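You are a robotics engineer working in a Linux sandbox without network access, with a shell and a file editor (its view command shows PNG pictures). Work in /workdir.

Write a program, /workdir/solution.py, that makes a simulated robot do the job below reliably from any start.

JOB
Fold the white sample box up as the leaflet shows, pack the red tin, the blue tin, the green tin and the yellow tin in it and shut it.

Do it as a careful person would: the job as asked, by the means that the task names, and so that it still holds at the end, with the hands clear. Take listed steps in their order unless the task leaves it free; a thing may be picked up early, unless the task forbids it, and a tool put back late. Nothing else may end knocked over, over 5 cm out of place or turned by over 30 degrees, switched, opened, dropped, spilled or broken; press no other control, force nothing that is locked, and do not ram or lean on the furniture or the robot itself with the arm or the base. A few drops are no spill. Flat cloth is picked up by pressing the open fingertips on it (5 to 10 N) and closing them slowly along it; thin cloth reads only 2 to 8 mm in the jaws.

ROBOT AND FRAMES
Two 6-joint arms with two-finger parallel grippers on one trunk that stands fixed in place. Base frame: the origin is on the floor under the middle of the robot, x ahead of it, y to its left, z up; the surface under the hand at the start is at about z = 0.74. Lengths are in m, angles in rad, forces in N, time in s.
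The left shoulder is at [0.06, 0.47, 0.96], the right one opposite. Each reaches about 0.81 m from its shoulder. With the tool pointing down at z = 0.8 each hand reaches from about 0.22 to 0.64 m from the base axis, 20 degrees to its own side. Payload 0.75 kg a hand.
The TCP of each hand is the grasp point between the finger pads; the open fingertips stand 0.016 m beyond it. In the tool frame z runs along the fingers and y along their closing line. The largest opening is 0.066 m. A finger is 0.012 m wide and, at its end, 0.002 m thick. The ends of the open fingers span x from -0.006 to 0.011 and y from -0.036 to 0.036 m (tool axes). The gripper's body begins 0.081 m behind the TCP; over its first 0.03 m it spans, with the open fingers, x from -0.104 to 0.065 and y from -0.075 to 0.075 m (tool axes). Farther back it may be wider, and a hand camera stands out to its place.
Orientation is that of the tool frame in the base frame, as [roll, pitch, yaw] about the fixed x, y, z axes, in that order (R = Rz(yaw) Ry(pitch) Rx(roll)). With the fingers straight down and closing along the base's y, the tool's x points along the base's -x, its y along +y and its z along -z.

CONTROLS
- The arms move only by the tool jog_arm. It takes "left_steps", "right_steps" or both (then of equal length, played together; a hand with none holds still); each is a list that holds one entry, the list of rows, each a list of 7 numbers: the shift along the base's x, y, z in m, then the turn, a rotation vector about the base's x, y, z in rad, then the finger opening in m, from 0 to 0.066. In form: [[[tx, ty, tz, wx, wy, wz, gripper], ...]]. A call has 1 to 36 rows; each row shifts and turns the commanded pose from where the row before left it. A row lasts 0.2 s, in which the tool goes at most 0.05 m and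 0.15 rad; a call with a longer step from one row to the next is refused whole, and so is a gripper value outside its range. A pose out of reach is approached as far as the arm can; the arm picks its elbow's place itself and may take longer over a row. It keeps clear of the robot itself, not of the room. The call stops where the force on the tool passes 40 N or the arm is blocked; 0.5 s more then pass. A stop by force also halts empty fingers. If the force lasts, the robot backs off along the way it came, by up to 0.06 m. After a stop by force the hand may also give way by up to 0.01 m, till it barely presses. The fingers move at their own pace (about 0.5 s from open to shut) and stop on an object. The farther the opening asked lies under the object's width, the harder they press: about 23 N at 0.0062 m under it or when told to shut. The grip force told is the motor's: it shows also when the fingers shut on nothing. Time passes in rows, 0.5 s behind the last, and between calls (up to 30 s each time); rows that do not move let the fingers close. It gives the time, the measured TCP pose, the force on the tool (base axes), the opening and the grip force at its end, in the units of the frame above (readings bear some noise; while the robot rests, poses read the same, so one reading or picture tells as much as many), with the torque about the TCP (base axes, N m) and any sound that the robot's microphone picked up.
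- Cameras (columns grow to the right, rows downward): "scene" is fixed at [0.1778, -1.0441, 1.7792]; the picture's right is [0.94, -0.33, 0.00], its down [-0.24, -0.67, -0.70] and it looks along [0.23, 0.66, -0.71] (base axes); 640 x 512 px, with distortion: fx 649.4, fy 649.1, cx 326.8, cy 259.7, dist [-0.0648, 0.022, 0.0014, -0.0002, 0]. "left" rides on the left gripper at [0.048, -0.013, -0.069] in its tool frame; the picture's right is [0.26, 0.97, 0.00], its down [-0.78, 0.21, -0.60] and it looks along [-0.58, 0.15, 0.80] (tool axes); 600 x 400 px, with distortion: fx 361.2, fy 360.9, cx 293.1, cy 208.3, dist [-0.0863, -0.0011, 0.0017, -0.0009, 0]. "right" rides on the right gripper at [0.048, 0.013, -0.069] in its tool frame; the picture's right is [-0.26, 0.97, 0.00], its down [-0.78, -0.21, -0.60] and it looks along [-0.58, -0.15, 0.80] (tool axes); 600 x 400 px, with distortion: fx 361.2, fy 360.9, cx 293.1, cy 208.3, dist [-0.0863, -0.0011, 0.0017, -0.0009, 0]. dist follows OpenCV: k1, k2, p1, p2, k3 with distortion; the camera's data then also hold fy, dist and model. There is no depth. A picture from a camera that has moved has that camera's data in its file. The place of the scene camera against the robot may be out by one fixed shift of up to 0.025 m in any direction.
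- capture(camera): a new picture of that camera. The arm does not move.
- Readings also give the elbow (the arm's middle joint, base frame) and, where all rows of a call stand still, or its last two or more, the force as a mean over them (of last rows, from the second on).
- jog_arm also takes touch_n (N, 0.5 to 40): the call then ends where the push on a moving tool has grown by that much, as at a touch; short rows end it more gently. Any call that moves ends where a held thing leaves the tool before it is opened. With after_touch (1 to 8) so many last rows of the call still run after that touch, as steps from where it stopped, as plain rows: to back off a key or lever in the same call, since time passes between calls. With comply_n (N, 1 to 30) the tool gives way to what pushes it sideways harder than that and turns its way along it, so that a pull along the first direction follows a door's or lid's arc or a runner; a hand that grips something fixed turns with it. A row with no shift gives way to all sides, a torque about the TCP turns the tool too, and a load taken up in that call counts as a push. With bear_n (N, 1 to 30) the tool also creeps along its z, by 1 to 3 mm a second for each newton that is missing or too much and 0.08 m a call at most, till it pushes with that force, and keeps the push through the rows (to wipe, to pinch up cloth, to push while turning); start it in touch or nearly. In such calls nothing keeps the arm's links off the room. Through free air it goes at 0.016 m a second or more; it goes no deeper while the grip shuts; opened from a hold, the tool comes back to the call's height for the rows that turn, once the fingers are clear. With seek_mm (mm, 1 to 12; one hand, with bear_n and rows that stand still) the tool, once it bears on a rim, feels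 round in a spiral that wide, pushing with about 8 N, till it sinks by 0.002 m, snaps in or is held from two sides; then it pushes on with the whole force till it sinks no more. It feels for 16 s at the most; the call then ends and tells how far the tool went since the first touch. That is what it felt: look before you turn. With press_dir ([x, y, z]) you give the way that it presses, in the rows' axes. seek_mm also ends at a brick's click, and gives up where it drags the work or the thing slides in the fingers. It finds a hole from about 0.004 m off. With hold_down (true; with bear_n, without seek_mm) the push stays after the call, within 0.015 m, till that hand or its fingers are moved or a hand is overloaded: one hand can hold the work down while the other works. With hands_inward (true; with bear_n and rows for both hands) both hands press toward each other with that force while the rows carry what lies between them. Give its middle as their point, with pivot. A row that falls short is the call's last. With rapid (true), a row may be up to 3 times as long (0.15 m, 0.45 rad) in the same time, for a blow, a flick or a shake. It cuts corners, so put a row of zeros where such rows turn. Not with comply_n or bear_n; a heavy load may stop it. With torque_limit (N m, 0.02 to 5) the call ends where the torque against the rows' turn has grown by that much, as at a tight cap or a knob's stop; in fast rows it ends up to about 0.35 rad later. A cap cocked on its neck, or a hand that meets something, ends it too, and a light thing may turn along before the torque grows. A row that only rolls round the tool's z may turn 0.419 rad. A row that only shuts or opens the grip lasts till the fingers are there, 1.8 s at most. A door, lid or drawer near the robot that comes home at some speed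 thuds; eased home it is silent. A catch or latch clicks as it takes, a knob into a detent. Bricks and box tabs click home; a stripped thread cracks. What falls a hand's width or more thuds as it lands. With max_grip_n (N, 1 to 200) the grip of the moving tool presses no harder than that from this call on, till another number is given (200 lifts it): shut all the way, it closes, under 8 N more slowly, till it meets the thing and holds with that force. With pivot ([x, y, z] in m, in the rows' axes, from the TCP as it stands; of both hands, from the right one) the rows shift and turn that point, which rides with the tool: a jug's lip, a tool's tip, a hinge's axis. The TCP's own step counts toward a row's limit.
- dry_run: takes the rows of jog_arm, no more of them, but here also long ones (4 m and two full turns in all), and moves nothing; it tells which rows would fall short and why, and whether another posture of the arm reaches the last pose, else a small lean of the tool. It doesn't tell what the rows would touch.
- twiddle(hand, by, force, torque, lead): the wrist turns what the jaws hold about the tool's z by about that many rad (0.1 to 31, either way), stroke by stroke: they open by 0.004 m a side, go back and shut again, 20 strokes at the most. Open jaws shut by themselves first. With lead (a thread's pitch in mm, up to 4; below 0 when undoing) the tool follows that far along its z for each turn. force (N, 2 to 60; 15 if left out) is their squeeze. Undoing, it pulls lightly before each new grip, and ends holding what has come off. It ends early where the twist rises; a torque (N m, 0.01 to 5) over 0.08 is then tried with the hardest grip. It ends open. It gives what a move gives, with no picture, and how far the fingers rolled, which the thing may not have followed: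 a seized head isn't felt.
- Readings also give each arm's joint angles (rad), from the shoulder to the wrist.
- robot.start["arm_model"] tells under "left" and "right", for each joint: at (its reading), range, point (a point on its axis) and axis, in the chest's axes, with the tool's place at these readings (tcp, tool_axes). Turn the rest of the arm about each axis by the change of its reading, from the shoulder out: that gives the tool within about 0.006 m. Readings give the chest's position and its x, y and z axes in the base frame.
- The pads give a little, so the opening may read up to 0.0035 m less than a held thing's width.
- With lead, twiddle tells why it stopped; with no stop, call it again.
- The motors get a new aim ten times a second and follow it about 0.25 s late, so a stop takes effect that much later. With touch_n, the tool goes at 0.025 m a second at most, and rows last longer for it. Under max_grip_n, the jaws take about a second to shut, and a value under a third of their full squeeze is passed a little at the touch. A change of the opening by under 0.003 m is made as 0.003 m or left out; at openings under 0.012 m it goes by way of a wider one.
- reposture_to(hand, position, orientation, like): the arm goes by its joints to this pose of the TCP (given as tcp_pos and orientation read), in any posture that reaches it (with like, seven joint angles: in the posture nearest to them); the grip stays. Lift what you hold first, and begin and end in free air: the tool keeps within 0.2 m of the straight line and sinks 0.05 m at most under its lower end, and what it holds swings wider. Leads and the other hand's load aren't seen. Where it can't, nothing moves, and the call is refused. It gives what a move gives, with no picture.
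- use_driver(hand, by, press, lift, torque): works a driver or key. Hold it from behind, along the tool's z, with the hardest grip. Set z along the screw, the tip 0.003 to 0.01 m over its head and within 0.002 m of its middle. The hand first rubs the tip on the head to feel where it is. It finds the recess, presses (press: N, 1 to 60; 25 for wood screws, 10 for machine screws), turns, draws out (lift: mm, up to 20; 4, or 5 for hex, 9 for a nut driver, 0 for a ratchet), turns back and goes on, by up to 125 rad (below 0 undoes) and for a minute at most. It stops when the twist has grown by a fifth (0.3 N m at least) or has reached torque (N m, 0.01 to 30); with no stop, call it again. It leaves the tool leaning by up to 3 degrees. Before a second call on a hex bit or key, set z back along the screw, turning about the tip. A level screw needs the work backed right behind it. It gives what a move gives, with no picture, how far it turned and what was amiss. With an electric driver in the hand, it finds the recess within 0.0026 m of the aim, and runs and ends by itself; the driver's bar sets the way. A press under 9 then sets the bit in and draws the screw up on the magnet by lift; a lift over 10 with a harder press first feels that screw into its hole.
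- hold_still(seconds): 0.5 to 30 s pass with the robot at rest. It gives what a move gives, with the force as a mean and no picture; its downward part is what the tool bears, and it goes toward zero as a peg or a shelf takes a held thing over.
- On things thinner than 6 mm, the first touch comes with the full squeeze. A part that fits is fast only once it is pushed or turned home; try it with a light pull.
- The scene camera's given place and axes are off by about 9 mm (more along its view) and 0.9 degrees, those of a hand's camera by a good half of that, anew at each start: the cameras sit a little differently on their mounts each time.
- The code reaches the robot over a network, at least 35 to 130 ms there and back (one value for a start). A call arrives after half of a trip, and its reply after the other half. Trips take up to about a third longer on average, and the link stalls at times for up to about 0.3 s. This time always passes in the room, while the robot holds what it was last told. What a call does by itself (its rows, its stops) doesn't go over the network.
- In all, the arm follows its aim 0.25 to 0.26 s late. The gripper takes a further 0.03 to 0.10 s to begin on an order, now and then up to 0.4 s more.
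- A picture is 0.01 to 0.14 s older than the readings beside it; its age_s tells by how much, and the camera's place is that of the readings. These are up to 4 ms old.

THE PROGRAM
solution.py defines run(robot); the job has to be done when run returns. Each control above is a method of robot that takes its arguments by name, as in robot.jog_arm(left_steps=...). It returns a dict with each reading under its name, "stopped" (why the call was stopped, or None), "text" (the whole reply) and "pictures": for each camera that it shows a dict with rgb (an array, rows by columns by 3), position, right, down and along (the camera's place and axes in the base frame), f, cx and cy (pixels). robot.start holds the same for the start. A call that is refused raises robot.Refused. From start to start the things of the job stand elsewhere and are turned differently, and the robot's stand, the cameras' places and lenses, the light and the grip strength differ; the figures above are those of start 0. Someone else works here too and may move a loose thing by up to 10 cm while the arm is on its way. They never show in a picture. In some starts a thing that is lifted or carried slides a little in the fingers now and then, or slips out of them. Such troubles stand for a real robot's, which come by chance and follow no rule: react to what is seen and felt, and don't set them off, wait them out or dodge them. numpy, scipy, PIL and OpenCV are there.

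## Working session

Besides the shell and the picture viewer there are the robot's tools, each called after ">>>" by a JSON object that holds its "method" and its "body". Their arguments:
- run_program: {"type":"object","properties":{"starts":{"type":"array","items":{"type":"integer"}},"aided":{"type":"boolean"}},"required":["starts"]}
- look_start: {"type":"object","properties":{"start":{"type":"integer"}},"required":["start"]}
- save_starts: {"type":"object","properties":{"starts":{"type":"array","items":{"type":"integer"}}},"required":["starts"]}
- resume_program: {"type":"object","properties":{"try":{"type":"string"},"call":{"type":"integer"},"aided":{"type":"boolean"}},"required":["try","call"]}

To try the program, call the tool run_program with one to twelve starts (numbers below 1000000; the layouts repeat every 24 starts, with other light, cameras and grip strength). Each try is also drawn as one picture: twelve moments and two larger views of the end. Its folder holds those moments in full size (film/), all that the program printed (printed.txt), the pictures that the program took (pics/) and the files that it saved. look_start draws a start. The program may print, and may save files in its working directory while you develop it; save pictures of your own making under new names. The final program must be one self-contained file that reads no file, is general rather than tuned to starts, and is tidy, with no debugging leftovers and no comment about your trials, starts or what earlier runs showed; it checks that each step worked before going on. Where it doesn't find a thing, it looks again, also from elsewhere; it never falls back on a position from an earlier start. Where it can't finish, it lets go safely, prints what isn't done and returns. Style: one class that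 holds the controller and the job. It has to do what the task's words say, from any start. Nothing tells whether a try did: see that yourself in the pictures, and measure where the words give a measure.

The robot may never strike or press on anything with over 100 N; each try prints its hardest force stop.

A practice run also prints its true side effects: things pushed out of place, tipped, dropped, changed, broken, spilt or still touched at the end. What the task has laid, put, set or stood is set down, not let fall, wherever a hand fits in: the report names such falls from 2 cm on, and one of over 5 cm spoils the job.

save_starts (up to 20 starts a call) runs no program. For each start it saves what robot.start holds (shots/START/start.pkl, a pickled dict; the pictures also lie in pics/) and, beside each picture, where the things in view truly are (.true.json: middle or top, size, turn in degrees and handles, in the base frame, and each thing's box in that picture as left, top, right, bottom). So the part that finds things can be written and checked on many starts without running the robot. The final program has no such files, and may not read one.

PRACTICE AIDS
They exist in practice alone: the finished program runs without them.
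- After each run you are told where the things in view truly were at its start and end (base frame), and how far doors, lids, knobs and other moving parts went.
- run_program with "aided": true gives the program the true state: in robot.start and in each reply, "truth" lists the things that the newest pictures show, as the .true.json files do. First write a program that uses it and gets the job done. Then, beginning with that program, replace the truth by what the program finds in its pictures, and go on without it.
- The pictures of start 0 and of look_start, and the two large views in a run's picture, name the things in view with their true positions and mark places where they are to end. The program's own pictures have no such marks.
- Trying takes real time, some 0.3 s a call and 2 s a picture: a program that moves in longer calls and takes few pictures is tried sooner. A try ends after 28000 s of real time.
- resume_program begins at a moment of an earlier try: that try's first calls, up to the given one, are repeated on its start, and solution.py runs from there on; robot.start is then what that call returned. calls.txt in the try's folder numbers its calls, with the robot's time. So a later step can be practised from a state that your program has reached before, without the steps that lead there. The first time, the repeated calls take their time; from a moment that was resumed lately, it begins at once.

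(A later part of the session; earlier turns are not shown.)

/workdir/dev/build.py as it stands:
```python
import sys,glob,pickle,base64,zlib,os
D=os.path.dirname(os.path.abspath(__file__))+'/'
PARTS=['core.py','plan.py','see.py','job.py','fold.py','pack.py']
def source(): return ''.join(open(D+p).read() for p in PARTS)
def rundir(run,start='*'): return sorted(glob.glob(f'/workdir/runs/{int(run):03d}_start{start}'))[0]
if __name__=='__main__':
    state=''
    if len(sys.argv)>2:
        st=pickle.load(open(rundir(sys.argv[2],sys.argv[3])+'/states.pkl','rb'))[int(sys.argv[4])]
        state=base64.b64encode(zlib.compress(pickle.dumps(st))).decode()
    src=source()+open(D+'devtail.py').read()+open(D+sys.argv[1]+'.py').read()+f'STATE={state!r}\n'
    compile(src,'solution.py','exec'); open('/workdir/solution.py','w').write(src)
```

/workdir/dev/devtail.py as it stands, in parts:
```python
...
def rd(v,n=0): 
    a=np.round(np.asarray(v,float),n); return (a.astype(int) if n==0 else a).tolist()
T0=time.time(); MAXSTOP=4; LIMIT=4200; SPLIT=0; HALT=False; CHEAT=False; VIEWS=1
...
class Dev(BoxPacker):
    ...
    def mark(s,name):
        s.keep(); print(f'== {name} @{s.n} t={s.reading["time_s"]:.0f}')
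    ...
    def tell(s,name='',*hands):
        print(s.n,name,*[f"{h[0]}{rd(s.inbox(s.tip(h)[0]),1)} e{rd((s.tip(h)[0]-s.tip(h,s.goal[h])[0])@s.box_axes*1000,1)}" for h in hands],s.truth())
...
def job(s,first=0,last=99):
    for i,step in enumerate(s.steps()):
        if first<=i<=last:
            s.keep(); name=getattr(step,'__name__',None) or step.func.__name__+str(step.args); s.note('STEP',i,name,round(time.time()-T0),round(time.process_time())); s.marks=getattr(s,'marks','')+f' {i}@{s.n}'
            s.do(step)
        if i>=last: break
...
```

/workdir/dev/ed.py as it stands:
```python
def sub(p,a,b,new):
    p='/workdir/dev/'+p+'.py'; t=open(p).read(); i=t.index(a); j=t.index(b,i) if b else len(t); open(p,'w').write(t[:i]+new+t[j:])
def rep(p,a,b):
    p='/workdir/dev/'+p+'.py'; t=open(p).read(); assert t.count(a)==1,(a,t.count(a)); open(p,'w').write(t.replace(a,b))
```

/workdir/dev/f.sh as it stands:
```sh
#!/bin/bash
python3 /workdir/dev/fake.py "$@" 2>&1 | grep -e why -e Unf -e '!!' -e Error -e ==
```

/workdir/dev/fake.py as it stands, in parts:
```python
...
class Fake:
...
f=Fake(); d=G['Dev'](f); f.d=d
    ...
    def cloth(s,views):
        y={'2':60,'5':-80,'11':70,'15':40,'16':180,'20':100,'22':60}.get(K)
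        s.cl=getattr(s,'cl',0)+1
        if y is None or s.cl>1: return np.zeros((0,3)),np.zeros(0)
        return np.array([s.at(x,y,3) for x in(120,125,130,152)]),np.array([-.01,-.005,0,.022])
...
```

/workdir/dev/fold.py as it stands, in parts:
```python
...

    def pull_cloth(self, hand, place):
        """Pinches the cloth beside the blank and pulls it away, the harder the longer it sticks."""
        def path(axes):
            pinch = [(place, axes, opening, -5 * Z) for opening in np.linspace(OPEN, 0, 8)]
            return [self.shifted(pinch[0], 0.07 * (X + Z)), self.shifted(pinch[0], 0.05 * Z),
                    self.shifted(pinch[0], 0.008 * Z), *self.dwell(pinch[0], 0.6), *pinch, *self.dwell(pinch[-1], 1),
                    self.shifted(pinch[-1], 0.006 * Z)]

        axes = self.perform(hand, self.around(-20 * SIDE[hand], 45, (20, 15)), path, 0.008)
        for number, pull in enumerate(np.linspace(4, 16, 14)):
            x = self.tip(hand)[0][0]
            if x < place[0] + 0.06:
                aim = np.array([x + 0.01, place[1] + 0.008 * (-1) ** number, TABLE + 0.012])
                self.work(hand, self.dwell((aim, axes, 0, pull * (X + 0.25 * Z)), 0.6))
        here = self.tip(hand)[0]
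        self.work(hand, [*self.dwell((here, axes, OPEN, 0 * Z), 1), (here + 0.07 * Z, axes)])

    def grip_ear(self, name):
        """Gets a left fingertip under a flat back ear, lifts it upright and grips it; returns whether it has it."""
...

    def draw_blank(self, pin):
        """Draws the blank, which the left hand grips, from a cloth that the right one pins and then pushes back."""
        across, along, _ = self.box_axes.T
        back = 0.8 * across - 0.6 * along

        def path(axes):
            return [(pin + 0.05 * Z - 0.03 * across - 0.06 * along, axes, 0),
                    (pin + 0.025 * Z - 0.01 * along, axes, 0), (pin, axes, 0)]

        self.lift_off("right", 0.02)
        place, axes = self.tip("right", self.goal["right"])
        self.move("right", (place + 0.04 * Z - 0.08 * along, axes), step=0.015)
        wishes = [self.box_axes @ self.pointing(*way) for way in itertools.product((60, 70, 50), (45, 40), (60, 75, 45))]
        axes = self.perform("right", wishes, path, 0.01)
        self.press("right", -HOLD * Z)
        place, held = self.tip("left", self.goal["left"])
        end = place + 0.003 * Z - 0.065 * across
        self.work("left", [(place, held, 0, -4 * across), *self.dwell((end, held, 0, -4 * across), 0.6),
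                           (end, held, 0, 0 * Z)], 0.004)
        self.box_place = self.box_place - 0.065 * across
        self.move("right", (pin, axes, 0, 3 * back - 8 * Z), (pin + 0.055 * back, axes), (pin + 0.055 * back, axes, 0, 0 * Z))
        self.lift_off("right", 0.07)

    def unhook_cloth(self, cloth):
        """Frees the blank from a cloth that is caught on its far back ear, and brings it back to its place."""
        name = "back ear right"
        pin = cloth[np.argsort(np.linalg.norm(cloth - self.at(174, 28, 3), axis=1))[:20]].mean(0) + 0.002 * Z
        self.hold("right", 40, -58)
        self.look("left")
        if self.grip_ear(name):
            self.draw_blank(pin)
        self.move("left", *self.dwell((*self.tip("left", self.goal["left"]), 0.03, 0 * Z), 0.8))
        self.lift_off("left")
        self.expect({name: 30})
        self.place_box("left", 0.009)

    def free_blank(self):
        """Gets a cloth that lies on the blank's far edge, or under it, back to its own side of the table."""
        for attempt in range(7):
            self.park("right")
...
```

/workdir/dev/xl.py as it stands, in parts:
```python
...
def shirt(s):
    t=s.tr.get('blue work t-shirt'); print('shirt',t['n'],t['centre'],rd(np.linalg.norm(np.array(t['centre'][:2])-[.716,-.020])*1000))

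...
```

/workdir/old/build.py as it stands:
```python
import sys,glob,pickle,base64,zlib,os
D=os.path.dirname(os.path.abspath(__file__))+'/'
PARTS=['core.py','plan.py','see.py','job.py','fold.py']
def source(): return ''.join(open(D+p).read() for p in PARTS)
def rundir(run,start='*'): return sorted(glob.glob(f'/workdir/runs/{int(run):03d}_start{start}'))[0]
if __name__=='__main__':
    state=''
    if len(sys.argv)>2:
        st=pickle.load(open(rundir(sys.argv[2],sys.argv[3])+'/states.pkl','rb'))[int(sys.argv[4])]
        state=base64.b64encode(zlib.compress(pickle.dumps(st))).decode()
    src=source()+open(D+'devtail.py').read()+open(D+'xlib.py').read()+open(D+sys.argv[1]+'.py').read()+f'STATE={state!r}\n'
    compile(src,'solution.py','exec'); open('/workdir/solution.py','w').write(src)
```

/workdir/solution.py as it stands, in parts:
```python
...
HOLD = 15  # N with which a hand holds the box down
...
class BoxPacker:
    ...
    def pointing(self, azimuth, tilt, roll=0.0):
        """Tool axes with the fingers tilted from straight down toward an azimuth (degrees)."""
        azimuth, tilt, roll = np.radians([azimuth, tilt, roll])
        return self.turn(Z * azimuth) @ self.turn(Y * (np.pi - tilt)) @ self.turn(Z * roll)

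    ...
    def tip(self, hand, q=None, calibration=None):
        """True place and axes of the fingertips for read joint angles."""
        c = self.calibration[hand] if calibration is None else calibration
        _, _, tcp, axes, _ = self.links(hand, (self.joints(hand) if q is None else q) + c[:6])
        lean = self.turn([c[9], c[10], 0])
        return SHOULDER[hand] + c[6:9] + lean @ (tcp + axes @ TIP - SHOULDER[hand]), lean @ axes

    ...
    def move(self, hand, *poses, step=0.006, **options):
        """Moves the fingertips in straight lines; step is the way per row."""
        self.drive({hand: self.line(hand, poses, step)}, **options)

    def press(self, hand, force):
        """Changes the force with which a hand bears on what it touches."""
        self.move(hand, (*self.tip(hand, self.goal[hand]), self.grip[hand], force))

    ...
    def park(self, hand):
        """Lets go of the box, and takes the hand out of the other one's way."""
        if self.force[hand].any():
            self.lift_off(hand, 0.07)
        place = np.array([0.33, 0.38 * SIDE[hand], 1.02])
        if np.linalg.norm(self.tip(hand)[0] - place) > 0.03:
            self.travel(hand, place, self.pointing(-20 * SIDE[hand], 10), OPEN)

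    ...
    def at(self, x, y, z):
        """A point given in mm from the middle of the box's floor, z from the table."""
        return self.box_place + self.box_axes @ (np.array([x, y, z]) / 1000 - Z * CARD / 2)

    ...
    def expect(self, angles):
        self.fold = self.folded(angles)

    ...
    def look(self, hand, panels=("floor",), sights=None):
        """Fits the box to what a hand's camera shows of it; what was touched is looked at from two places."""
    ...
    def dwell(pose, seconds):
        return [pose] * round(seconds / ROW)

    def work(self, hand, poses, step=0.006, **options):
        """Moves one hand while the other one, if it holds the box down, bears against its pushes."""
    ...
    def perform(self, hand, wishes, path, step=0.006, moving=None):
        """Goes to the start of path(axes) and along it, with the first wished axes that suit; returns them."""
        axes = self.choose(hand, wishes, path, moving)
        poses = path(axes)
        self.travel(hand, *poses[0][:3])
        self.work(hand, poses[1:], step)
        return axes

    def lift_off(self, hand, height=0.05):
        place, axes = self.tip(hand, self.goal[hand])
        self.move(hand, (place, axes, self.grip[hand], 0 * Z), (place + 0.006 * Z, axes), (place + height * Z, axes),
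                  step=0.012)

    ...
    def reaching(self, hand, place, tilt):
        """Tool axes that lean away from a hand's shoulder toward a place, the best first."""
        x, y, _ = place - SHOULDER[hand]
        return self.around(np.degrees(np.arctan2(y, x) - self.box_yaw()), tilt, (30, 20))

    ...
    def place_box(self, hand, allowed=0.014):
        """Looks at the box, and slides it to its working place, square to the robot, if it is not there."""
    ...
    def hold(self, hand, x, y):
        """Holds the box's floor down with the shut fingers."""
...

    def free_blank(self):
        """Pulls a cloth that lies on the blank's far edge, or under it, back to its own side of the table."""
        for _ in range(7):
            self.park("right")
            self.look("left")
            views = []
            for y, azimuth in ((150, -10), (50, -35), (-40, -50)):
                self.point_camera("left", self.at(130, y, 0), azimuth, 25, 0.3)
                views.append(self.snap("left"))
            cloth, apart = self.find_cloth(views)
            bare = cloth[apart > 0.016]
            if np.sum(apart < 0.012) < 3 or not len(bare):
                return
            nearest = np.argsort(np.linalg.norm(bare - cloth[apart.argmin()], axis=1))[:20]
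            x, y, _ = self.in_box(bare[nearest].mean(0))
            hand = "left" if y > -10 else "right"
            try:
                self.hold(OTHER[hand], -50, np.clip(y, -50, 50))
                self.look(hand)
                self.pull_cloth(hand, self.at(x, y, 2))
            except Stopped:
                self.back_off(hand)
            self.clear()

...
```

```bash
cd /workdir; python3 - <<'E'
import sys; sys.path.insert(0,'dev')
from ed import *
sub('fold','    def draw_blank(self, pin):','    def free_blank(','''    def draw_blank(self, pin):
        """Draws the blank, which the left hand grips, out of a cloth that the right hand pins to the table."""
        across, along, _ = self.box_axes.T

        def path(axes):
            return [(pin + 0.05 * Z - 0.03 * across - 0.06 * along, axes, 0),
                    (pin + 0.025 * Z - 0.01 * along, axes, 0), (pin, axes, 0)]

        self.lift_off("right", 0.02)
        place, axes = self.tip("right", self.goal["right"])
        self.move("right", (place + 0.04 * Z - 0.06 * along, axes), step=0.015)
        ways = itertools.product((60, 50, 70), (45, 40, 35), (75, 60, 165))
        self.perform("right", [self.box_axes @ self.pointing(*way) for way in ways], path, 0.01)
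        self.press("right", -HOLD * Z)
        place, axes = self.tip("left", self.goal["left"])
        end = place + 0.003 * Z - 0.065 * across
        self.work("left", [(place, axes, 0, -4 * across), *self.dwell((end, axes), 0.6), (end, axes, 0, 0 * Z)], 0.004)
        self.box_place = self.box_place - 0.065 * across

    def unhook_cloth(self, cloth):
        """Frees the blank from a cloth that is caught on its far back ear, pushes the cloth back and puts the blank back."""
        name = "back ear right"
        pin = cloth[np.argsort(np.linalg.norm(cloth - self.at(174, 28, 3), axis=1))[:20]].mean(0) + 0.002 * Z
        self.hold("right", 40, -58)
        self.look("left")
        gripped = self.grip_ear(name)
        if gripped:
            self.draw_blank(pin)
        self.move("left", *self.dwell((*self.tip("left", self.goal["left"]), 0.03, 0 * Z), 0.8))
        self.lift_off("left")
        self.expect({name: 30})
        self.park("left")
        if gripped:
            self.lift_off("right")
            path = functools.partial(self.dragging, np.linspace(pin, pin + [0.042, -0.03, 0], 10))
            self.perform("right", self.reaching("right", pin, 45), path, 0.01)
        self.place_box("left", 0.009)

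''')
E
python3 dev/build.py xm 81 26 59; dev/f.sh 7 | cut -c1-200| tail -n +11 | head -24; cp old/tidy2.py solution.py
```

```text
== drive ['unhook_cloth', 'grip_ear', 'perform', 'travel'] ['left'] 10 [87, 26, 360, 33, 147]
== drive ['grip_ear', 'perform', 'work', 'work'] ['left', 'right'] 45 [13, 18, 212, 33, 147]
== drive ['unhook_cloth', 'draw_blank', 'lift_off', 'move'] ['right'] 6 [23, 81, 253, 33, 147]
== drive ['exp', 'unhook_cloth', 'draw_blank', 'move'] ['right'] 5 [45, 81, 253, 61, 171]
== choose right [4] [17, 10, 5]
== drive ['unhook_cloth', 'draw_blank', 'perform', 'travel'] ['right'] 21 [28, 81, 253, 39, 114]
== drive ['draw_blank', 'perform', 'work', 'work'] ['right'] 10 [10, 81, 253, 5, 77]
== drive ['unhook_cloth', 'draw_blank', 'press', 'move'] ['right'] 3 [15, 81, 253, 5, 77]
== drive ['unhook_cloth', 'draw_blank', 'work', 'work'] ['left', 'right'] 21 [15, 81, 253, 5, 77]
== drive ['<module>', 'exp', 'unhook_cloth', 'move'] ['left'] 4 [38, 92, 410, 5, 77]
== drive ['exp', 'unhook_cloth', 'lift_off', 'move'] ['left'] 6 [38, 92, 410, 5, 77]
== drive ['exp', 'unhook_cloth', 'park', 'travel'] ['left'] 14 [65, 144, 586, 5, 77]
== drive ['exp', 'unhook_cloth', 'lift_off', 'move'] ['right'] 8 [307, 240, 899, 5, 77]
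== choose right [1] [21, 10, 9, 9, 9, 9, 9, 9, 9, 6, 6, 6, 6, 6, 6, 6, 6, 6, 6, 6, 23]
== drive ['exp', 'unhook_cloth', 'perform', 'travel'] ['right'] 10 [277, 240, 899, 52, 140]
== drive ['unhook_cloth', 'perform', 'work', 'work'] ['right'] 33 [286, 240, 899, 6, 57]
== drive ['unhook_cloth', 'place_box', 'park', 'travel'] ['right'] 18 [310, 240, 899, 51, 183]
== choose left [0] [111]
== drive ['look', 'look', 'point_camera', 'travel'] ['left'] 11 [272, 142, 741, 240, 906]
== choose left [0] [136]
== drive ['look', 'look', 'point_camera', 'travel'] ['left'] 8 [274, 141, 768, 240, 906]
== drive ['place_box', 'slide_blank', 'park', 'travel'] ['left'] 11 [322, 158, 899, 240, 906]
== choose right [15] [38, 16, 13, 13, 13, 13, 13, 14, 15, 15, 16, 17, 18, 18, 19, 20, 21, 22, 23, 23, 24, 25, 26, 27, 27, 27, 27, 27, 50]
== drive ['unhook_cloth', 'place_box', 'slide_blank', 'travel'] ['right'] 12 [342, 240, 899, 60, 254]
```

```bash
cd /workdir; python3 - <<'E'
import sys; sys.path.insert(0,'dev')
from ed import *
rep('fold','itertools.product((60, 50, 70), (45, 40, 35), (75, 60, 165))','itertools.product((60, 50, 70), (45, 40, 35), (75, 60, 45, 150, 165, 180))')
rep('fold','self.at(174, 28, 3)','self.at(171, 30, 3)')
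rep('fold','"""Frees the blank from a cloth that is caught on its far back ear, pushes the cloth back and puts the blank back."""','"""Frees the blank from a cloth that is caught on its far back ear, and puts both back in their places."""')
E
cat dev/xa.py; cat > dev/xo.py <<'E'

def shirt(s):
    t=s.tr.get('blue work t-shirt')
    if t: s.sh0=getattr(s,'sh0',t['centre']); print('shirt',t['n'],t['centre'],rd(np.subtract(t['centre'],s.sh0)*1000),round(time.time()-T0))
def exp(s):
    global LIMIT; LIMIT=3000
    shirt(s)
    for name in('grip_ear','draw_blank','unhook_cloth','pull_cloth','slide_blank'):
        def wrap(*a,f=getattr(Dev,name),name=name):
            r=f(*a); s.tell(f'{name} {r}'); shirt(s); return r
        setattr(Dev,name,wrap)
    job(s,0,2); s.mark('brought'); shirt(s)
    LIMIT=9000
    job(s,3)
E
python3 dev/build.py xo; dev/f.sh 7 | head -5; dev/f.sh 2 | head
```

```text
def exp(s):
    global CHEAT,MAXSTOP; CHEAT=False; MAXSTOP=10
    job(s)
== brought @92 t=208
==  0@0 1@31 2@33 3@92 4@110 5@121 6@145 7@162 8@181 9@191 10@210 11@220 12@258 13@293 14@311 15@328 16@346 17@349 18@367 19@384 20@402 21@420 22@444 445 1322
== brought @122 t=295
==  0@0 1@31 2@34 3@122 4@140 5@151 6@175 7@192 8@211 9@221 10@240 11@250 12@288 13@323 14@341 15@358 16@376 17@379 18@397 19@414 20@432 21@450 22@474 475 1409
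```

```bash
cd /workdir; sed -i 's/global LIMIT; LIMIT=3000/global LIMIT,MAXSTOP; LIMIT=3000; MAXSTOP=10/' dev/xo.py; python3 dev/build.py xo
```

```text
(no output)
```

>>> {"method": "run_program", "body": {"starts": [2,26,50,74], "aided": true}}

```text
start 2: the program ran to its end; ended at 394 s after 126 calls; force stops 0; side effects: none; picture: runs/093_start2/film.png
truly, at the start (base frame, m): white sample box middle [0.471, -0.059, 0.745], turned -4.0 degrees; red tin middle [0.319, -0.265, 0.754], turned -101.0 degrees; white sample box inside top [0.471, -0.057, 0.747], turned -4.0 degrees; blue tin middle [0.397, -0.264, 0.754], turned -92.0 degrees; green tin middle [0.475, -0.263, 0.754], turned -83.0 degrees; yellow tin middle [0.553, -0.262, 0.754], turned -74.0 degrees; white sample box left back ear middle [0.368, 0.05, 0.743], turned to -0.0 degrees (shut 90.0, open 0.0); white sample box left side middle [0.36, -0.051, 0.742], turned to 0.0 degrees (shut 90.0, open 0.0); white sample box back wall middle [0.479, 0.042, 0.746], turned to -0.6 degrees (shut 90.0, open 0.0); white sample box left lid wing middle [0.385, 0.148, 0.742], turned to 0.1 degrees (shut 90.0, open 0.0); white sample box lid middle [0.486, 0.138, 0.745], turned to 0.0 degrees (shut 90.0, open 0.0); white sample box left front ear middle [0.353, -0.153, 0.742], turned to 0.6 degrees (shut 90.0, open 0.0); tin carrier middle [0.436, -0.264, 0.743], turned -89.0 degrees; green cloth middle [0.46, -0.464, 0.758], its own corners [[0.438, -0.356, 0.741], [0.443, -0.473, 0.745], [0.451, -0.629, 0.741], [0.55, -0.395, 0.741]], 38% lying open; white sample box front wall middle [0.464, -0.16, 0.745], turned to 0.8 degrees (shut 90.0, open 0.0); white sample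 box wall top middle [0.462, -0.183, 0.746], turned to 0.4 degrees (shut 90.0, open 0.0)
truly, at the end (base frame, m): white sample box middle [0.341, -0.001, 0.742], turned -2.0 degrees; red tin middle [0.319, -0.265, 0.754], turned -101.0 degrees; white sample box inside top [0.341, 0.001, 0.743], turned -2.0 degrees; blue tin middle [0.397, -0.264, 0.754], turned -92.0 degrees; green tin middle [0.475, -0.263, 0.754], turned -83.0 degrees; yellow tin middle [0.553, -0.262, 0.754], turned -74.0 degrees; blue work t-shirt middle [0.708, -0.001, 0.769], its own corners (two of the hem, then the upper outer ends) [[0.797, 0.002, 0.741], [0.567, -0.022, 0.742], [0.542, 0.095, 0.75], [0.715, 0.039, 0.741]], the middle of its top edge [0.671, 0.107, 0.743], 17% lying open; white sample box right side middle [0.452, -0.005, 0.742], turned to 1.3 degrees (shut 90.0, open 0.0); white sample box right back ear middle [0.454, 0.087, 0.759], turned to 51.4 degrees (shut 90.0, open 0.0); white sample box right front ear middle [0.448, -0.107, 0.742], turned to 0.8 degrees (shut 90.0, open 0.0); white sample box right lid wing middle [0.449, 0.195, 0.742], turned to 0.2 degrees (shut 90.0, open 0.0); white sample box back wall middle [0.344, 0.1, 0.742], turned to -0.0 degrees (shut 90.0, open 0.0); white sample box front wall middle [0.337, -0.102, 0.742], turned to 0.3 degrees (shut 90.0, open 0.0); white sample box wall top middle [0.336, -0.125, 0.742], turned to 0.3 degrees (shut 90.0, open 0.0); white sample box lid middle [0.348, 0.196, 0.741], turned to 0.0 degrees (shut 90.0, open 0.0); white sample box inner wall middle [0.336, -0.147, 0.742], turned to 0.3 degrees (shut 90.0, open 0.0)
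truly, parts that move: white sample box left back ear turns from 90 (shut) to 0 (open) degrees: -0 at the start, -0 to 0.3 on the way, 0.2 at the end; white sample box left side turns from 90 (shut) to 0 (open) degrees: 0 at the start, 0 to 0.8 on the way, 0.8 at the end; white sample box back wall turns from 90 (shut) to 0 (open) degrees: -0.6 at the start, -1.3 to -0 on the way, -0 at the end; white sample box left lid wing turns from 90 (shut) to 0 (open) degrees: 0.1 at the start, 0.1 to 1.1 on the way, 1 at the end; white sample box lid turns from 90 (shut) to 0 (open) degrees: 0 at the start, -0.4 to 0.7 on the way, 0 at the end; white sample box left front ear turns from 90 (shut) to 0 (open) degrees: 0.6 at the start, 0.3 to 1 on the way, 1 at the end; white sample box front wall turns from 90 (shut) to 0 (open) degrees: 0.8 at the start, 0 to 1.1 on the way, 0.3 at the end; white sample box wall top turns from 90 (shut) to 0 (open) degrees: 0.4 at the start, 0.3 to 1 on the way, 0.3 at the end
42 slide_blank None box [412, -8, 742] y-2 t0 wL=1 rim=1 beR?=-1 sR=2
shirt 18 [0.716, -0.02, 0.772] [0, 0, 0] 360
64 grip_ear True box [415, -6, 743] y-2 t1 back=-1 wL?=1 feL=1 front=1 rim=1 beR=95 sR=3
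shirt 18 [0.716, -0.02, 0.772] [0, 0, 0] 694
70 draw_blank None box [363, -6, 745] y-2 t2 back=-1 wL?=1 feL?=1 rim=1 beR=92 sR=6
shirt 70 [0.685, 0.009, 0.771] [-31, 29, -1] 962
86 slide_blank None box [405, -6, 743] y-5 t1 wL=1 beR?=11 sR=2
shirt 76 [0.716, -0.007, 0.771] [0, 13, -1] 1638
93 slide_blank None box [411, 4, 743] y0 t1 wL=1 beR?=2 sR?=2
shirt 76 [0.716, -0.007, 0.771] [0, 13, -1] 1726
96 unhook_cloth None box [411, 4, 743] y0 t1 back=-1 wL=1 beR=3 sR=2
shirt 76 [0.716, -0.007, 0.771] [0, 13, -1] 1732
116 grip_ear True box [413, 7, 742] y0 t0 wL?=1 feL=1 front=1 beR=94 sR=3
shirt 76 [0.716, -0.007, 0.771] [0, 13, -1] 2227
122 draw_blank None box [342, 4, 742] y0 t0 wL?=1 feL?=1 beR=96 sR=3
shirt 122 [0.708, -0.001, 0.768] [-8, 19, -4] 2778
Traceback (most recent call last): 2111, in run 2125, in exp 2107, in job 1973, in do 1073, in bring_blank 1308, in free_blank 2123, in wrap 1287, in unhook_cloth 1108, in perform 463, in travel 243, in drive 256, in play 2019, in call
SystemError: real time

 0@0 1@31 2@34
126  box [341, -1, 742] y-2 t0 wL?=1 feL?=1 beR=51 sR=1
== end @126 t=394

start 26: the program ran to its end; ended at 1188 s after 339 calls; force stops 0; side effects: sample box is still touched; picture: runs/093_start26/film.png
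truly, at the start (base frame, m): white sample box middle [0.471, -0.059, 0.745], turned -4.0 degrees; red tin middle [0.319, -0.265, 0.754], turned -101.0 degrees; white sample box inside top [0.471, -0.057, 0.747], turned -4.0 degrees; blue tin middle [0.397, -0.264, 0.754], turned -92.0 degrees; green tin middle [0.475, -0.263, 0.754], turned -83.0 degrees; yellow tin middle [0.553, -0.262, 0.754], turned -74.0 degrees; tin carrier middle [0.436, -0.264, 0.743], turned -89.0 degrees; green cloth middle [0.46, -0.464, 0.758], its own corners [[0.438, -0.356, 0.741], [0.443, -0.473, 0.745], [0.451, -0.629, 0.741], [0.55, -0.395, 0.741]], 38% lying open; white sample box inner wall middle [0.46, -0.205, 0.746], turned to 0.3 degrees (shut 90.0, open 0.0); white sample box wall top middle [0.462, -0.183, 0.746], turned to 0.4 degrees (shut 90.0, open 0.0); white sample box left front ear middle [0.353, -0.153, 0.742], turned to 0.6 degrees (shut 90.0, open 0.0); white sample box front wall middle [0.464, -0.16, 0.745], turned to 0.8 degrees (shut 90.0, open 0.0); white sample box left side middle [0.36, -0.051, 0.742], turned to 0.0 degrees (shut 90.0, open 0.0); white sample box left back ear middle [0.368, 0.05, 0.743], turned to -0.0 degrees (shut 90.0, open 0.0); white sample box right front ear middle [0.574, -0.169, 0.748], turned to -0.0 degrees (shut 90.0, open 0.0); white sample box left lid wing middle [0.385, 0.148, 0.742], turned to 0.1 degrees (shut 90.0, open 0.0)
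truly, at the end (base frame, m): white sample box middle [0.38, -0.011, 0.741], turned -10.0 degrees; red tin middle [0.319, -0.265, 0.754], turned -101.0 degrees; white sample box inside top [0.381, -0.009, 0.743], turned -10.0 degrees; blue tin middle [0.397, -0.264, 0.754], turned -92.0 degrees; green tin middle [0.475, -0.263, 0.754], turned -83.0 degrees; yellow tin middle [0.553, -0.262, 0.754], turned -74.0 degrees; white sample box back wall middle [0.398, 0.089, 0.741], turned to 0.0 degrees (shut 90.0, open 0.0); white sample box right side middle [0.482, -0.028, 0.757], turned to 54.3 degrees (shut 90.0, open 0.0); white sample box front wall middle [0.363, -0.111, 0.742], turned to 0.1 degrees (shut 90.0, open 0.0); white sample box left side middle [0.273, 0.008, 0.751], turned to 28.9 degrees (shut 90.0, open 0.0); white sample box right back ear middle [0.483, 0.064, 0.768], turned to 54.9 degrees (shut 90.0, open 0.0); white sample box wall top middle [0.359, -0.133, 0.742], turned to -0.0 degrees (shut 90.0, open 0.0); white sample box right front ear middle [0.464, -0.129, 0.757], turned to 0.5 degrees (shut 90.0, open 0.0); white sample box left back ear middle [0.291, 0.107, 0.751], turned to -0.0 degrees (shut 90.0, open 0.0); white sample box inner wall middle [0.356, -0.155, 0.742], turned to 0.0 degrees (shut 90.0, open 0.0); white sample box left front ear middle [0.256, -0.093, 0.751], turned to 0.4 degrees (shut 90.0, open 0.0)
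truly, parts that move: white sample box inner wall turns from 90 (shut) to 0 (open) degrees: 0.3 at the start, 0 to 1 on the way, 0 at the end; white sample box wall top turns from 90 (shut) to 0 (open) degrees: 0.4 at the start, -0 to 1 on the way, -0 at the end; white sample box left front ear turns from 90 (shut) to 0 (open) degrees: 0.6 at the start, 0.4 to 0.6 on the way, 0.4 at the end; white sample box front wall turns from 90 (shut) to 0 (open) degrees: 0.8 at the start, -0 to 0.8 on the way, 0.1 at the end; white sample box left side turns from 90 (shut) to 0 (open) degrees: 0 at the start, 0 to 34.5 on the way, 28.9 at the end; white sample box left back ear turns from 90 (shut) to 0 (open) degrees: -0 at the start, -0 to -0 on the way, -0 at the end; white sample box right front ear turns from 90 (shut) to 0 (open) degrees: -0 at the start, -0 to 0.6 on the way, 0.5 at the end; white sample box left lid wing turns from 90 (shut) to 0 (open) degrees: 0.1 at the start, 0.1 to 0.9 on the way, 0.8 at the end
42 slide_blank None box [411, -10, 742] y-2 t0 inner=1 rim=1 beR?=-1 sR=2
shirt 18 [0.716, -0.02, 0.772] [0, 0, 0] 351
64 grip_ear True box [413, -9, 742] y-3 t0 inner=1 rim=1 beR=96 sR=2
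shirt 18 [0.716, -0.02, 0.772] [0, 0, 0] 556
70 draw_blank None box [348, -6, 743] y-3 t1 inner?=1 rim=1 beR=96 sR=1
shirt 70 [0.691, 0.001, 0.77] [-25, 21, -2] 856
86 slide_blank None box [403, -3, 742] y0 t0 beR?=55
shirt 76 [0.716, -0.016, 0.771] [0, 4, -1] 1342
89 unhook_cloth None box [403, -3, 742] y0 t0 beR=55
shirt 76 [0.716, -0.016, 0.771] [0, 4, -1] 1347
113 pull_cloth None box [404, -1, 741] y-1 t0 beR=55
shirt 113 [0.716, -0.018, 0.771] [0, 2, -1] 1678
== brought @165 t=461
shirt 113 [0.716, -0.018, 0.771] [0, 2, -1] 1784
236 slide_blank None box [394, -4, 742] y-1 t0 sL?=29 beR?=55 sR?=54
shirt 113 [0.716, -0.018, 0.771] [0, 2, -1] 2243
261 LETGO the right side is not upright []
270 slide_blank None box [392, -4, 742] y-1 t0 sL?=29 beR?=55 sR?=54
shirt 113 [0.716, -0.018, 0.771] [0, 2, -1] 2438
314 slide_blank None box [392, -3, 742] y-1 t0 sL?=29 beR?=55 sR?=54
shirt 113 [0.716, -0.018, 0.771] [0, 2, -1] 2701
e
<run_path>.Unfinished: the right side is not upright

During handling of the above exception, another exception occurred:

Traceback (most recent call last): 2111, in run 2127, in exp 2107, in job 1976, in do 1422, in fold_side 1337, in achieve
<run_path>.Unfinished: the right side is not upright

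 0@0 1@31 2@34 3@165 4@182 5@193
339  box [380, -11, 741] y-10 t0 sL=29 beR=55 sR=54
== end @339 t=1187

start 50: the program ran to its end; ended at 1179 s after 334 calls; force stops 0; side effects: sample box is still touched; picture: runs/093_start50/film.png
truly, at the start (base frame, m): white sample box middle [0.471, -0.059, 0.745], turned -4.0 degrees; red tin middle [0.319, -0.265, 0.754], turned -101.0 degrees; white sample box inside top [0.471, -0.057, 0.747], turned -4.0 degrees; blue tin middle [0.397, -0.264, 0.754], turned -92.0 degrees; green tin middle [0.475, -0.263, 0.754], turned -83.0 degrees; yellow tin middle [0.553, -0.262, 0.754], turned -74.0 degrees; white sample box left back ear middle [0.368, 0.05, 0.743], turned to -0.0 degrees (shut 90.0, open 0.0); white sample box left side middle [0.36, -0.051, 0.742], turned to 0.0 degrees (shut 90.0, open 0.0); white sample box left lid wing middle [0.385, 0.148, 0.742], turned to 0.1 degrees (shut 90.0, open 0.0); white sample box left front ear middle [0.353, -0.153, 0.742], turned to 0.6 degrees (shut 90.0, open 0.0); white sample box back wall middle [0.479, 0.042, 0.746], turned to -0.6 degrees (shut 90.0, open 0.0); tin carrier middle [0.436, -0.264, 0.743], turned -89.0 degrees; green cloth middle [0.46, -0.464, 0.758], its own corners [[0.438, -0.356, 0.741], [0.443, -0.473, 0.745], [0.451, -0.629, 0.741], [0.55, -0.395, 0.741]], 38% lying open; white sample box inner wall middle [0.46, -0.205, 0.746], turned to 0.3 degrees (shut 90.0, open 0.0); white sample box lid middle [0.486, 0.138, 0.745], turned to 0.0 degrees (shut 90.0, open 0.0); white sample box wall top middle [0.462, -0.183, 0.746], turned to 0.4 degrees (shut 90.0, open 0.0)
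truly, at the end (base frame, m): white sample box middle [0.385, -0.015, 0.741], turned -12.0 degrees; red tin middle [0.319, -0.265, 0.754], turned -101.0 degrees; white sample box inside top [0.385, -0.013, 0.743], turned -12.0 degrees; blue tin middle [0.397, -0.264, 0.754], turned -92.0 degrees; green tin middle [0.475, -0.263, 0.754], turned -83.0 degrees; yellow tin middle [0.553, -0.262, 0.754], turned -74.0 degrees; white sample box back wall middle [0.406, 0.084, 0.741], turned to 0.0 degrees (shut 90.0, open 0.0); white sample box right side middle [0.486, -0.036, 0.757], turned to 54.3 degrees (shut 90.0, open 0.0); white sample box front wall middle [0.365, -0.114, 0.742], turned to 0.1 degrees (shut 90.0, open 0.0); white sample box left side middle [0.279, 0.007, 0.751], turned to 28.9 degrees (shut 90.0, open 0.0); white sample box right back ear middle [0.49, 0.056, 0.768], turned to 54.8 degrees (shut 90.0, open 0.0); white sample box wall top middle [0.36, -0.137, 0.742], turned to -0.0 degrees (shut 90.0, open 0.0); white sample box left back ear middle [0.299, 0.105, 0.751], turned to 0.0 degrees (shut 90.0, open 0.0); white sample box right front ear middle [0.465, -0.136, 0.757], turned to 0.4 degrees (shut 90.0, open 0.0); white sample box left front ear middle [0.258, -0.093, 0.751], turned to 0.3 degrees (shut 90.0, open 0.0); white sample box inner wall middle [0.355, -0.159, 0.742], turned to 0.0 degrees (shut 90.0, open 0.0)
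truly, parts that move: white sample box left back ear turns from 90 (shut) to 0 (open) degrees: -0 at the start, -0 to -0 on the way, 0 at the end; white sample box left side turns from 90 (shut) to 0 (open) degrees: 0 at the start, 0 to 34.7 on the way, 28.9 at the end; white sample box left lid wing turns from 90 (shut) to 0 (open) degrees: 0.1 at the start, 0.1 to 1 on the way, 0.8 at the end; white sample box left front ear turns from 90 (shut) to 0 (open) degrees: 0.6 at the start, 0.3 to 0.6 on the way, 0.3 at the end; white sample box back wall turns from 90 (shut) to 0 (open) degrees: -0.6 at the start, -0.8 to -0 on the way, 0 at the end; white sample box inner wall turns from 90 (shut) to 0 (open) degrees: 0.3 at the start, 0 to 1 on the way, 0 at the end; white sample box lid turns from 90 (shut) to 0 (open) degrees: 0 at the start, -0.1 to 0.2 on the way, 0 at the end; white sample box wall top turns from 90 (shut) to 0 (open) degrees: 0.4 at the start, -0 to 1 on the way, -0 at the end
43 slide_blank None box [405, -8, 742] y-3 t0 wL=1 inner=1 rim=1 sR=2 beR?=-1
shirt 16 [0.716, -0.02, 0.772] [0, 0, 0] 353
65 grip_ear True box [408, -6, 742] y-3 t0 wL?=1 inner=1 rim=1 sR=2 beR=97
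shirt 16 [0.716, -0.02, 0.772] [0, 0, 0] 535
71 draw_blank None box [342, -1, 742] y-5 t1 wL?=1 inner?=1 rim=1 sR=2 beR=97
shirt 71 [0.689, 0.001, 0.77] [-27, 21, -2] 820
87 slide_blank None box [401, -2, 742] y-1 t0 wL=1 beR?=55
shirt 77 [0.714, -0.015, 0.771] [-2, 5, -1] 1314
90 unhook_cloth None box [401, -2, 742] y-1 t0 wL=1 beR=55
shirt 77 [0.714, -0.015, 0.771] [-2, 5, -1] 1319
114 pull_cloth None box [401, -1, 741] y-1 t0 wL?=1 beR=55
shirt 114 [0.714, -0.016, 0.771] [-2, 4, -1] 1651
== brought @166 t=458
shirt 114 [0.714, -0.016, 0.771] [-2, 4, -1] 1747
247 slide_blank None box [397, -4, 742] y-1 t0 sL?=29 sR?=54 beR?=55
shirt 114 [0.714, -0.016, 0.771] [-2, 4, -1] 2305
263 LETGO the right side is not upright []
300 slide_blank None box [395, -4, 742] y-1 t0 sL?=29 sR?=54 beR?=55
shirt 114 [0.714, -0.016, 0.771] [-2, 4, -1] 2609
e
<run_path>.Unfinished: the right side is not upright

During handling of the above exception, another exception occurred:

Traceback (most recent call last): 2111, in run 2127, in exp 2107, in job 1976, in do 1422, in fold_side 1337, in achieve
<run_path>.Unfinished: the right side is not upright

 0@0 1@32 2@35 3@166 4@183 5@194
334  box [385, -15, 741] y-12 t0 sL=29 sR=54 beR=55
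== end @334 t=1179

start 74: the program ran to its end; ended at 1173 s after 341 calls; force stops 0; side effects: sample box is still touched; picture: runs/093_start74/film.png
truly, at the start (base frame, m): white sample box middle [0.471, -0.059, 0.745], turned -4.0 degrees; red tin middle [0.319, -0.265, 0.754], turned -101.0 degrees; white sample box inside top [0.471, -0.057, 0.747], turned -4.0 degrees; blue tin middle [0.397, -0.264, 0.754], turned -92.0 degrees; green tin middle [0.475, -0.263, 0.754], turned -83.0 degrees; yellow tin middle [0.553, -0.262, 0.754], turned -74.0 degrees; white sample box left side middle [0.36, -0.051, 0.742], turned to 0.0 degrees (shut 90.0, open 0.0); white sample box left back ear middle [0.368, 0.05, 0.743], turned to -0.0 degrees (shut 90.0, open 0.0); white sample box left front ear middle [0.353, -0.153, 0.742], turned to 0.6 degrees (shut 90.0, open 0.0); white sample box left lid wing middle [0.385, 0.148, 0.742], turned to 0.1 degrees (shut 90.0, open 0.0); white sample box back wall middle [0.479, 0.042, 0.746], turned to -0.6 degrees (shut 90.0, open 0.0); white sample box front wall middle [0.464, -0.16, 0.745], turned to 0.8 degrees (shut 90.0, open 0.0); white sample box lid middle [0.486, 0.138, 0.745], turned to 0.0 degrees (shut 90.0, open 0.0); white sample box wall top middle [0.462, -0.183, 0.746], turned to 0.4 degrees (shut 90.0, open 0.0); tin carrier middle [0.436, -0.264, 0.743], turned -89.0 degrees; white sample box inner wall middle [0.46, -0.205, 0.746], turned to 0.3 degrees (shut 90.0, open 0.0)
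truly, at the end (base frame, m): white sample box middle [0.383, -0.012, 0.741], turned -9.0 degrees; red tin middle [0.319, -0.265, 0.754], turned -101.0 degrees; white sample box inside top [0.383, -0.01, 0.743], turned -9.0 degrees; blue tin middle [0.397, -0.264, 0.754], turned -92.0 degrees; green tin middle [0.475, -0.263, 0.754], turned -83.0 degrees; yellow tin middle [0.553, -0.262, 0.754], turned -74.0 degrees; white sample box back wall middle [0.398, 0.089, 0.741], turned to 0.0 degrees (shut 90.0, open 0.0); white sample box right side middle [0.485, -0.027, 0.757], turned to 54.4 degrees (shut 90.0, open 0.0); white sample box front wall middle [0.368, -0.112, 0.742], turned to 0.1 degrees (shut 90.0, open 0.0); white sample box left side middle [0.274, 0.005, 0.746], turned to 12.7 degrees (shut 90.0, open 0.0); white sample box right back ear middle [0.485, 0.066, 0.767], turned to 51.5 degrees (shut 90.0, open 0.0); white sample box wall top middle [0.364, -0.134, 0.742], turned to -0.0 degrees (shut 90.0, open 0.0); white sample box left back ear middle [0.289, 0.104, 0.746], turned to 0.2 degrees (shut 90.0, open 0.0); white sample box right front ear middle [0.469, -0.128, 0.757], turned to 0.5 degrees (shut 90.0, open 0.0); white sample box inner wall middle [0.361, -0.156, 0.742], turned to 0.0 degrees (shut 90.0, open 0.0); white sample box left front ear middle [0.259, -0.096, 0.746], turned to 0.5 degrees (shut 90.0, open 0.0)
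truly, parts that move: white sample box left side turns from 90 (shut) to 0 (open) degrees: 0 at the start, 0 to 28.7 on the way, 12.7 at the end; white sample box left back ear turns from 90 (shut) to 0 (open) degrees: -0 at the start, -0 to 0.2 on the way, 0.2 at the end; white sample box left front ear turns from 90 (shut) to 0 (open) degrees: 0.6 at the start, 0.4 to 0.7 on the way, 0.5 at the end; white sample box left lid wing turns from 90 (shut) to 0 (open) degrees: 0.1 at the start, 0.1 to 1 on the way, 0.9 at the end; white sample box back wall turns from 90 (shut) to 0 (open) degrees: -0.6 at the start, -0.7 to -0 on the way, 0 at the end; white sample box front wall turns from 90 (shut) to 0 (open) degrees: 0.8 at the start, -0 to 0.8 on the way, 0.1 at the end; white sample box lid turns from 90 (shut) to 0 (open) degrees: 0 at the start, -0.2 to 0 on the way, 0 at the end; white sample box wall top turns from 90 (shut) to 0 (open) degrees: 0.4 at the start, -0 to 1.1 on the way, -0 at the end
42 slide_blank None box [409, -9, 742] y-3 t0 sL=1 wL=1 rim=1 inner=1 sR=2 beR?=-1
64 grip_ear True box [412, -8, 742] y-3 t0 sL=1 wL?=1 rim=1 inner=1 sR=1 beR=96
70 draw_blank None box [347, -7, 743] y-3 t1 sL?=1 wL?=1 rim=1 inner?=1 beR=96
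shirt 70 [0.689, 0.001, 0.77] [0, 0, 0] 825
81 PERC d[2, 0] -0.1 *beR=-4/55
86 slide_blank None box [402, -4, 742] y-3 t0 sL=1 wL=1 rim=1 inner=1 beR?=55
shirt 76 [0.716, -0.014, 0.771] [27, -15, 1] 1397
89 unhook_cloth None box [402, -4, 742] y-3 t0 sL=1 wL=1 rim?=1 inner?=1 beR=55
shirt 76 [0.716, -0.014, 0.771] [27, -15, 1] 1403
113 pull_cloth None box [403, -3, 741] y-3 t0 sL=1 wL?=1 rim=1 beR=52
shirt 113 [0.716, -0.017, 0.77] [27, -18, 0] 1722
== brought @166 t=470
shirt 113 [0.716, -0.017, 0.77] [27, -18, 0] 1846
238 slide_blank None box [393, -4, 742] y-1 t0 sL?=13 sR?=54 beR?=52
shirt 113 [0.716, -0.017, 0.77] [27, -18, 0] 2280
263 LETGO the right side is not upright []
272 slide_blank None box [392, -5, 742] y-1 t0 sL?=13 sR?=54 beR?=52
shirt 113 [0.716, -0.017, 0.77] [27, -18, 0] 2473
316 slide_blank None box [392, -3, 742] y-1 t0 sL?=13 sR?=54 beR?=52
shirt 113 [0.716, -0.017, 0.77] [27, -18, 0] 2729
e
<run_path>.Unfinished: the right side is not upright

During handling of the above exception, another exception occurred:

Traceback (most recent call last): 2111, in run 2127, in exp 2107, in job 1976, in do 1422, in fold_side 1337, in achieve
<run_path>.Unfinished: the right side is not upright

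 0@0 1@31 2@34 3@166 4@183 5@194
341  box [383, -12, 741] y-9 t0 sL=13 sR=54 beR=52
== end @341 t=1172
```

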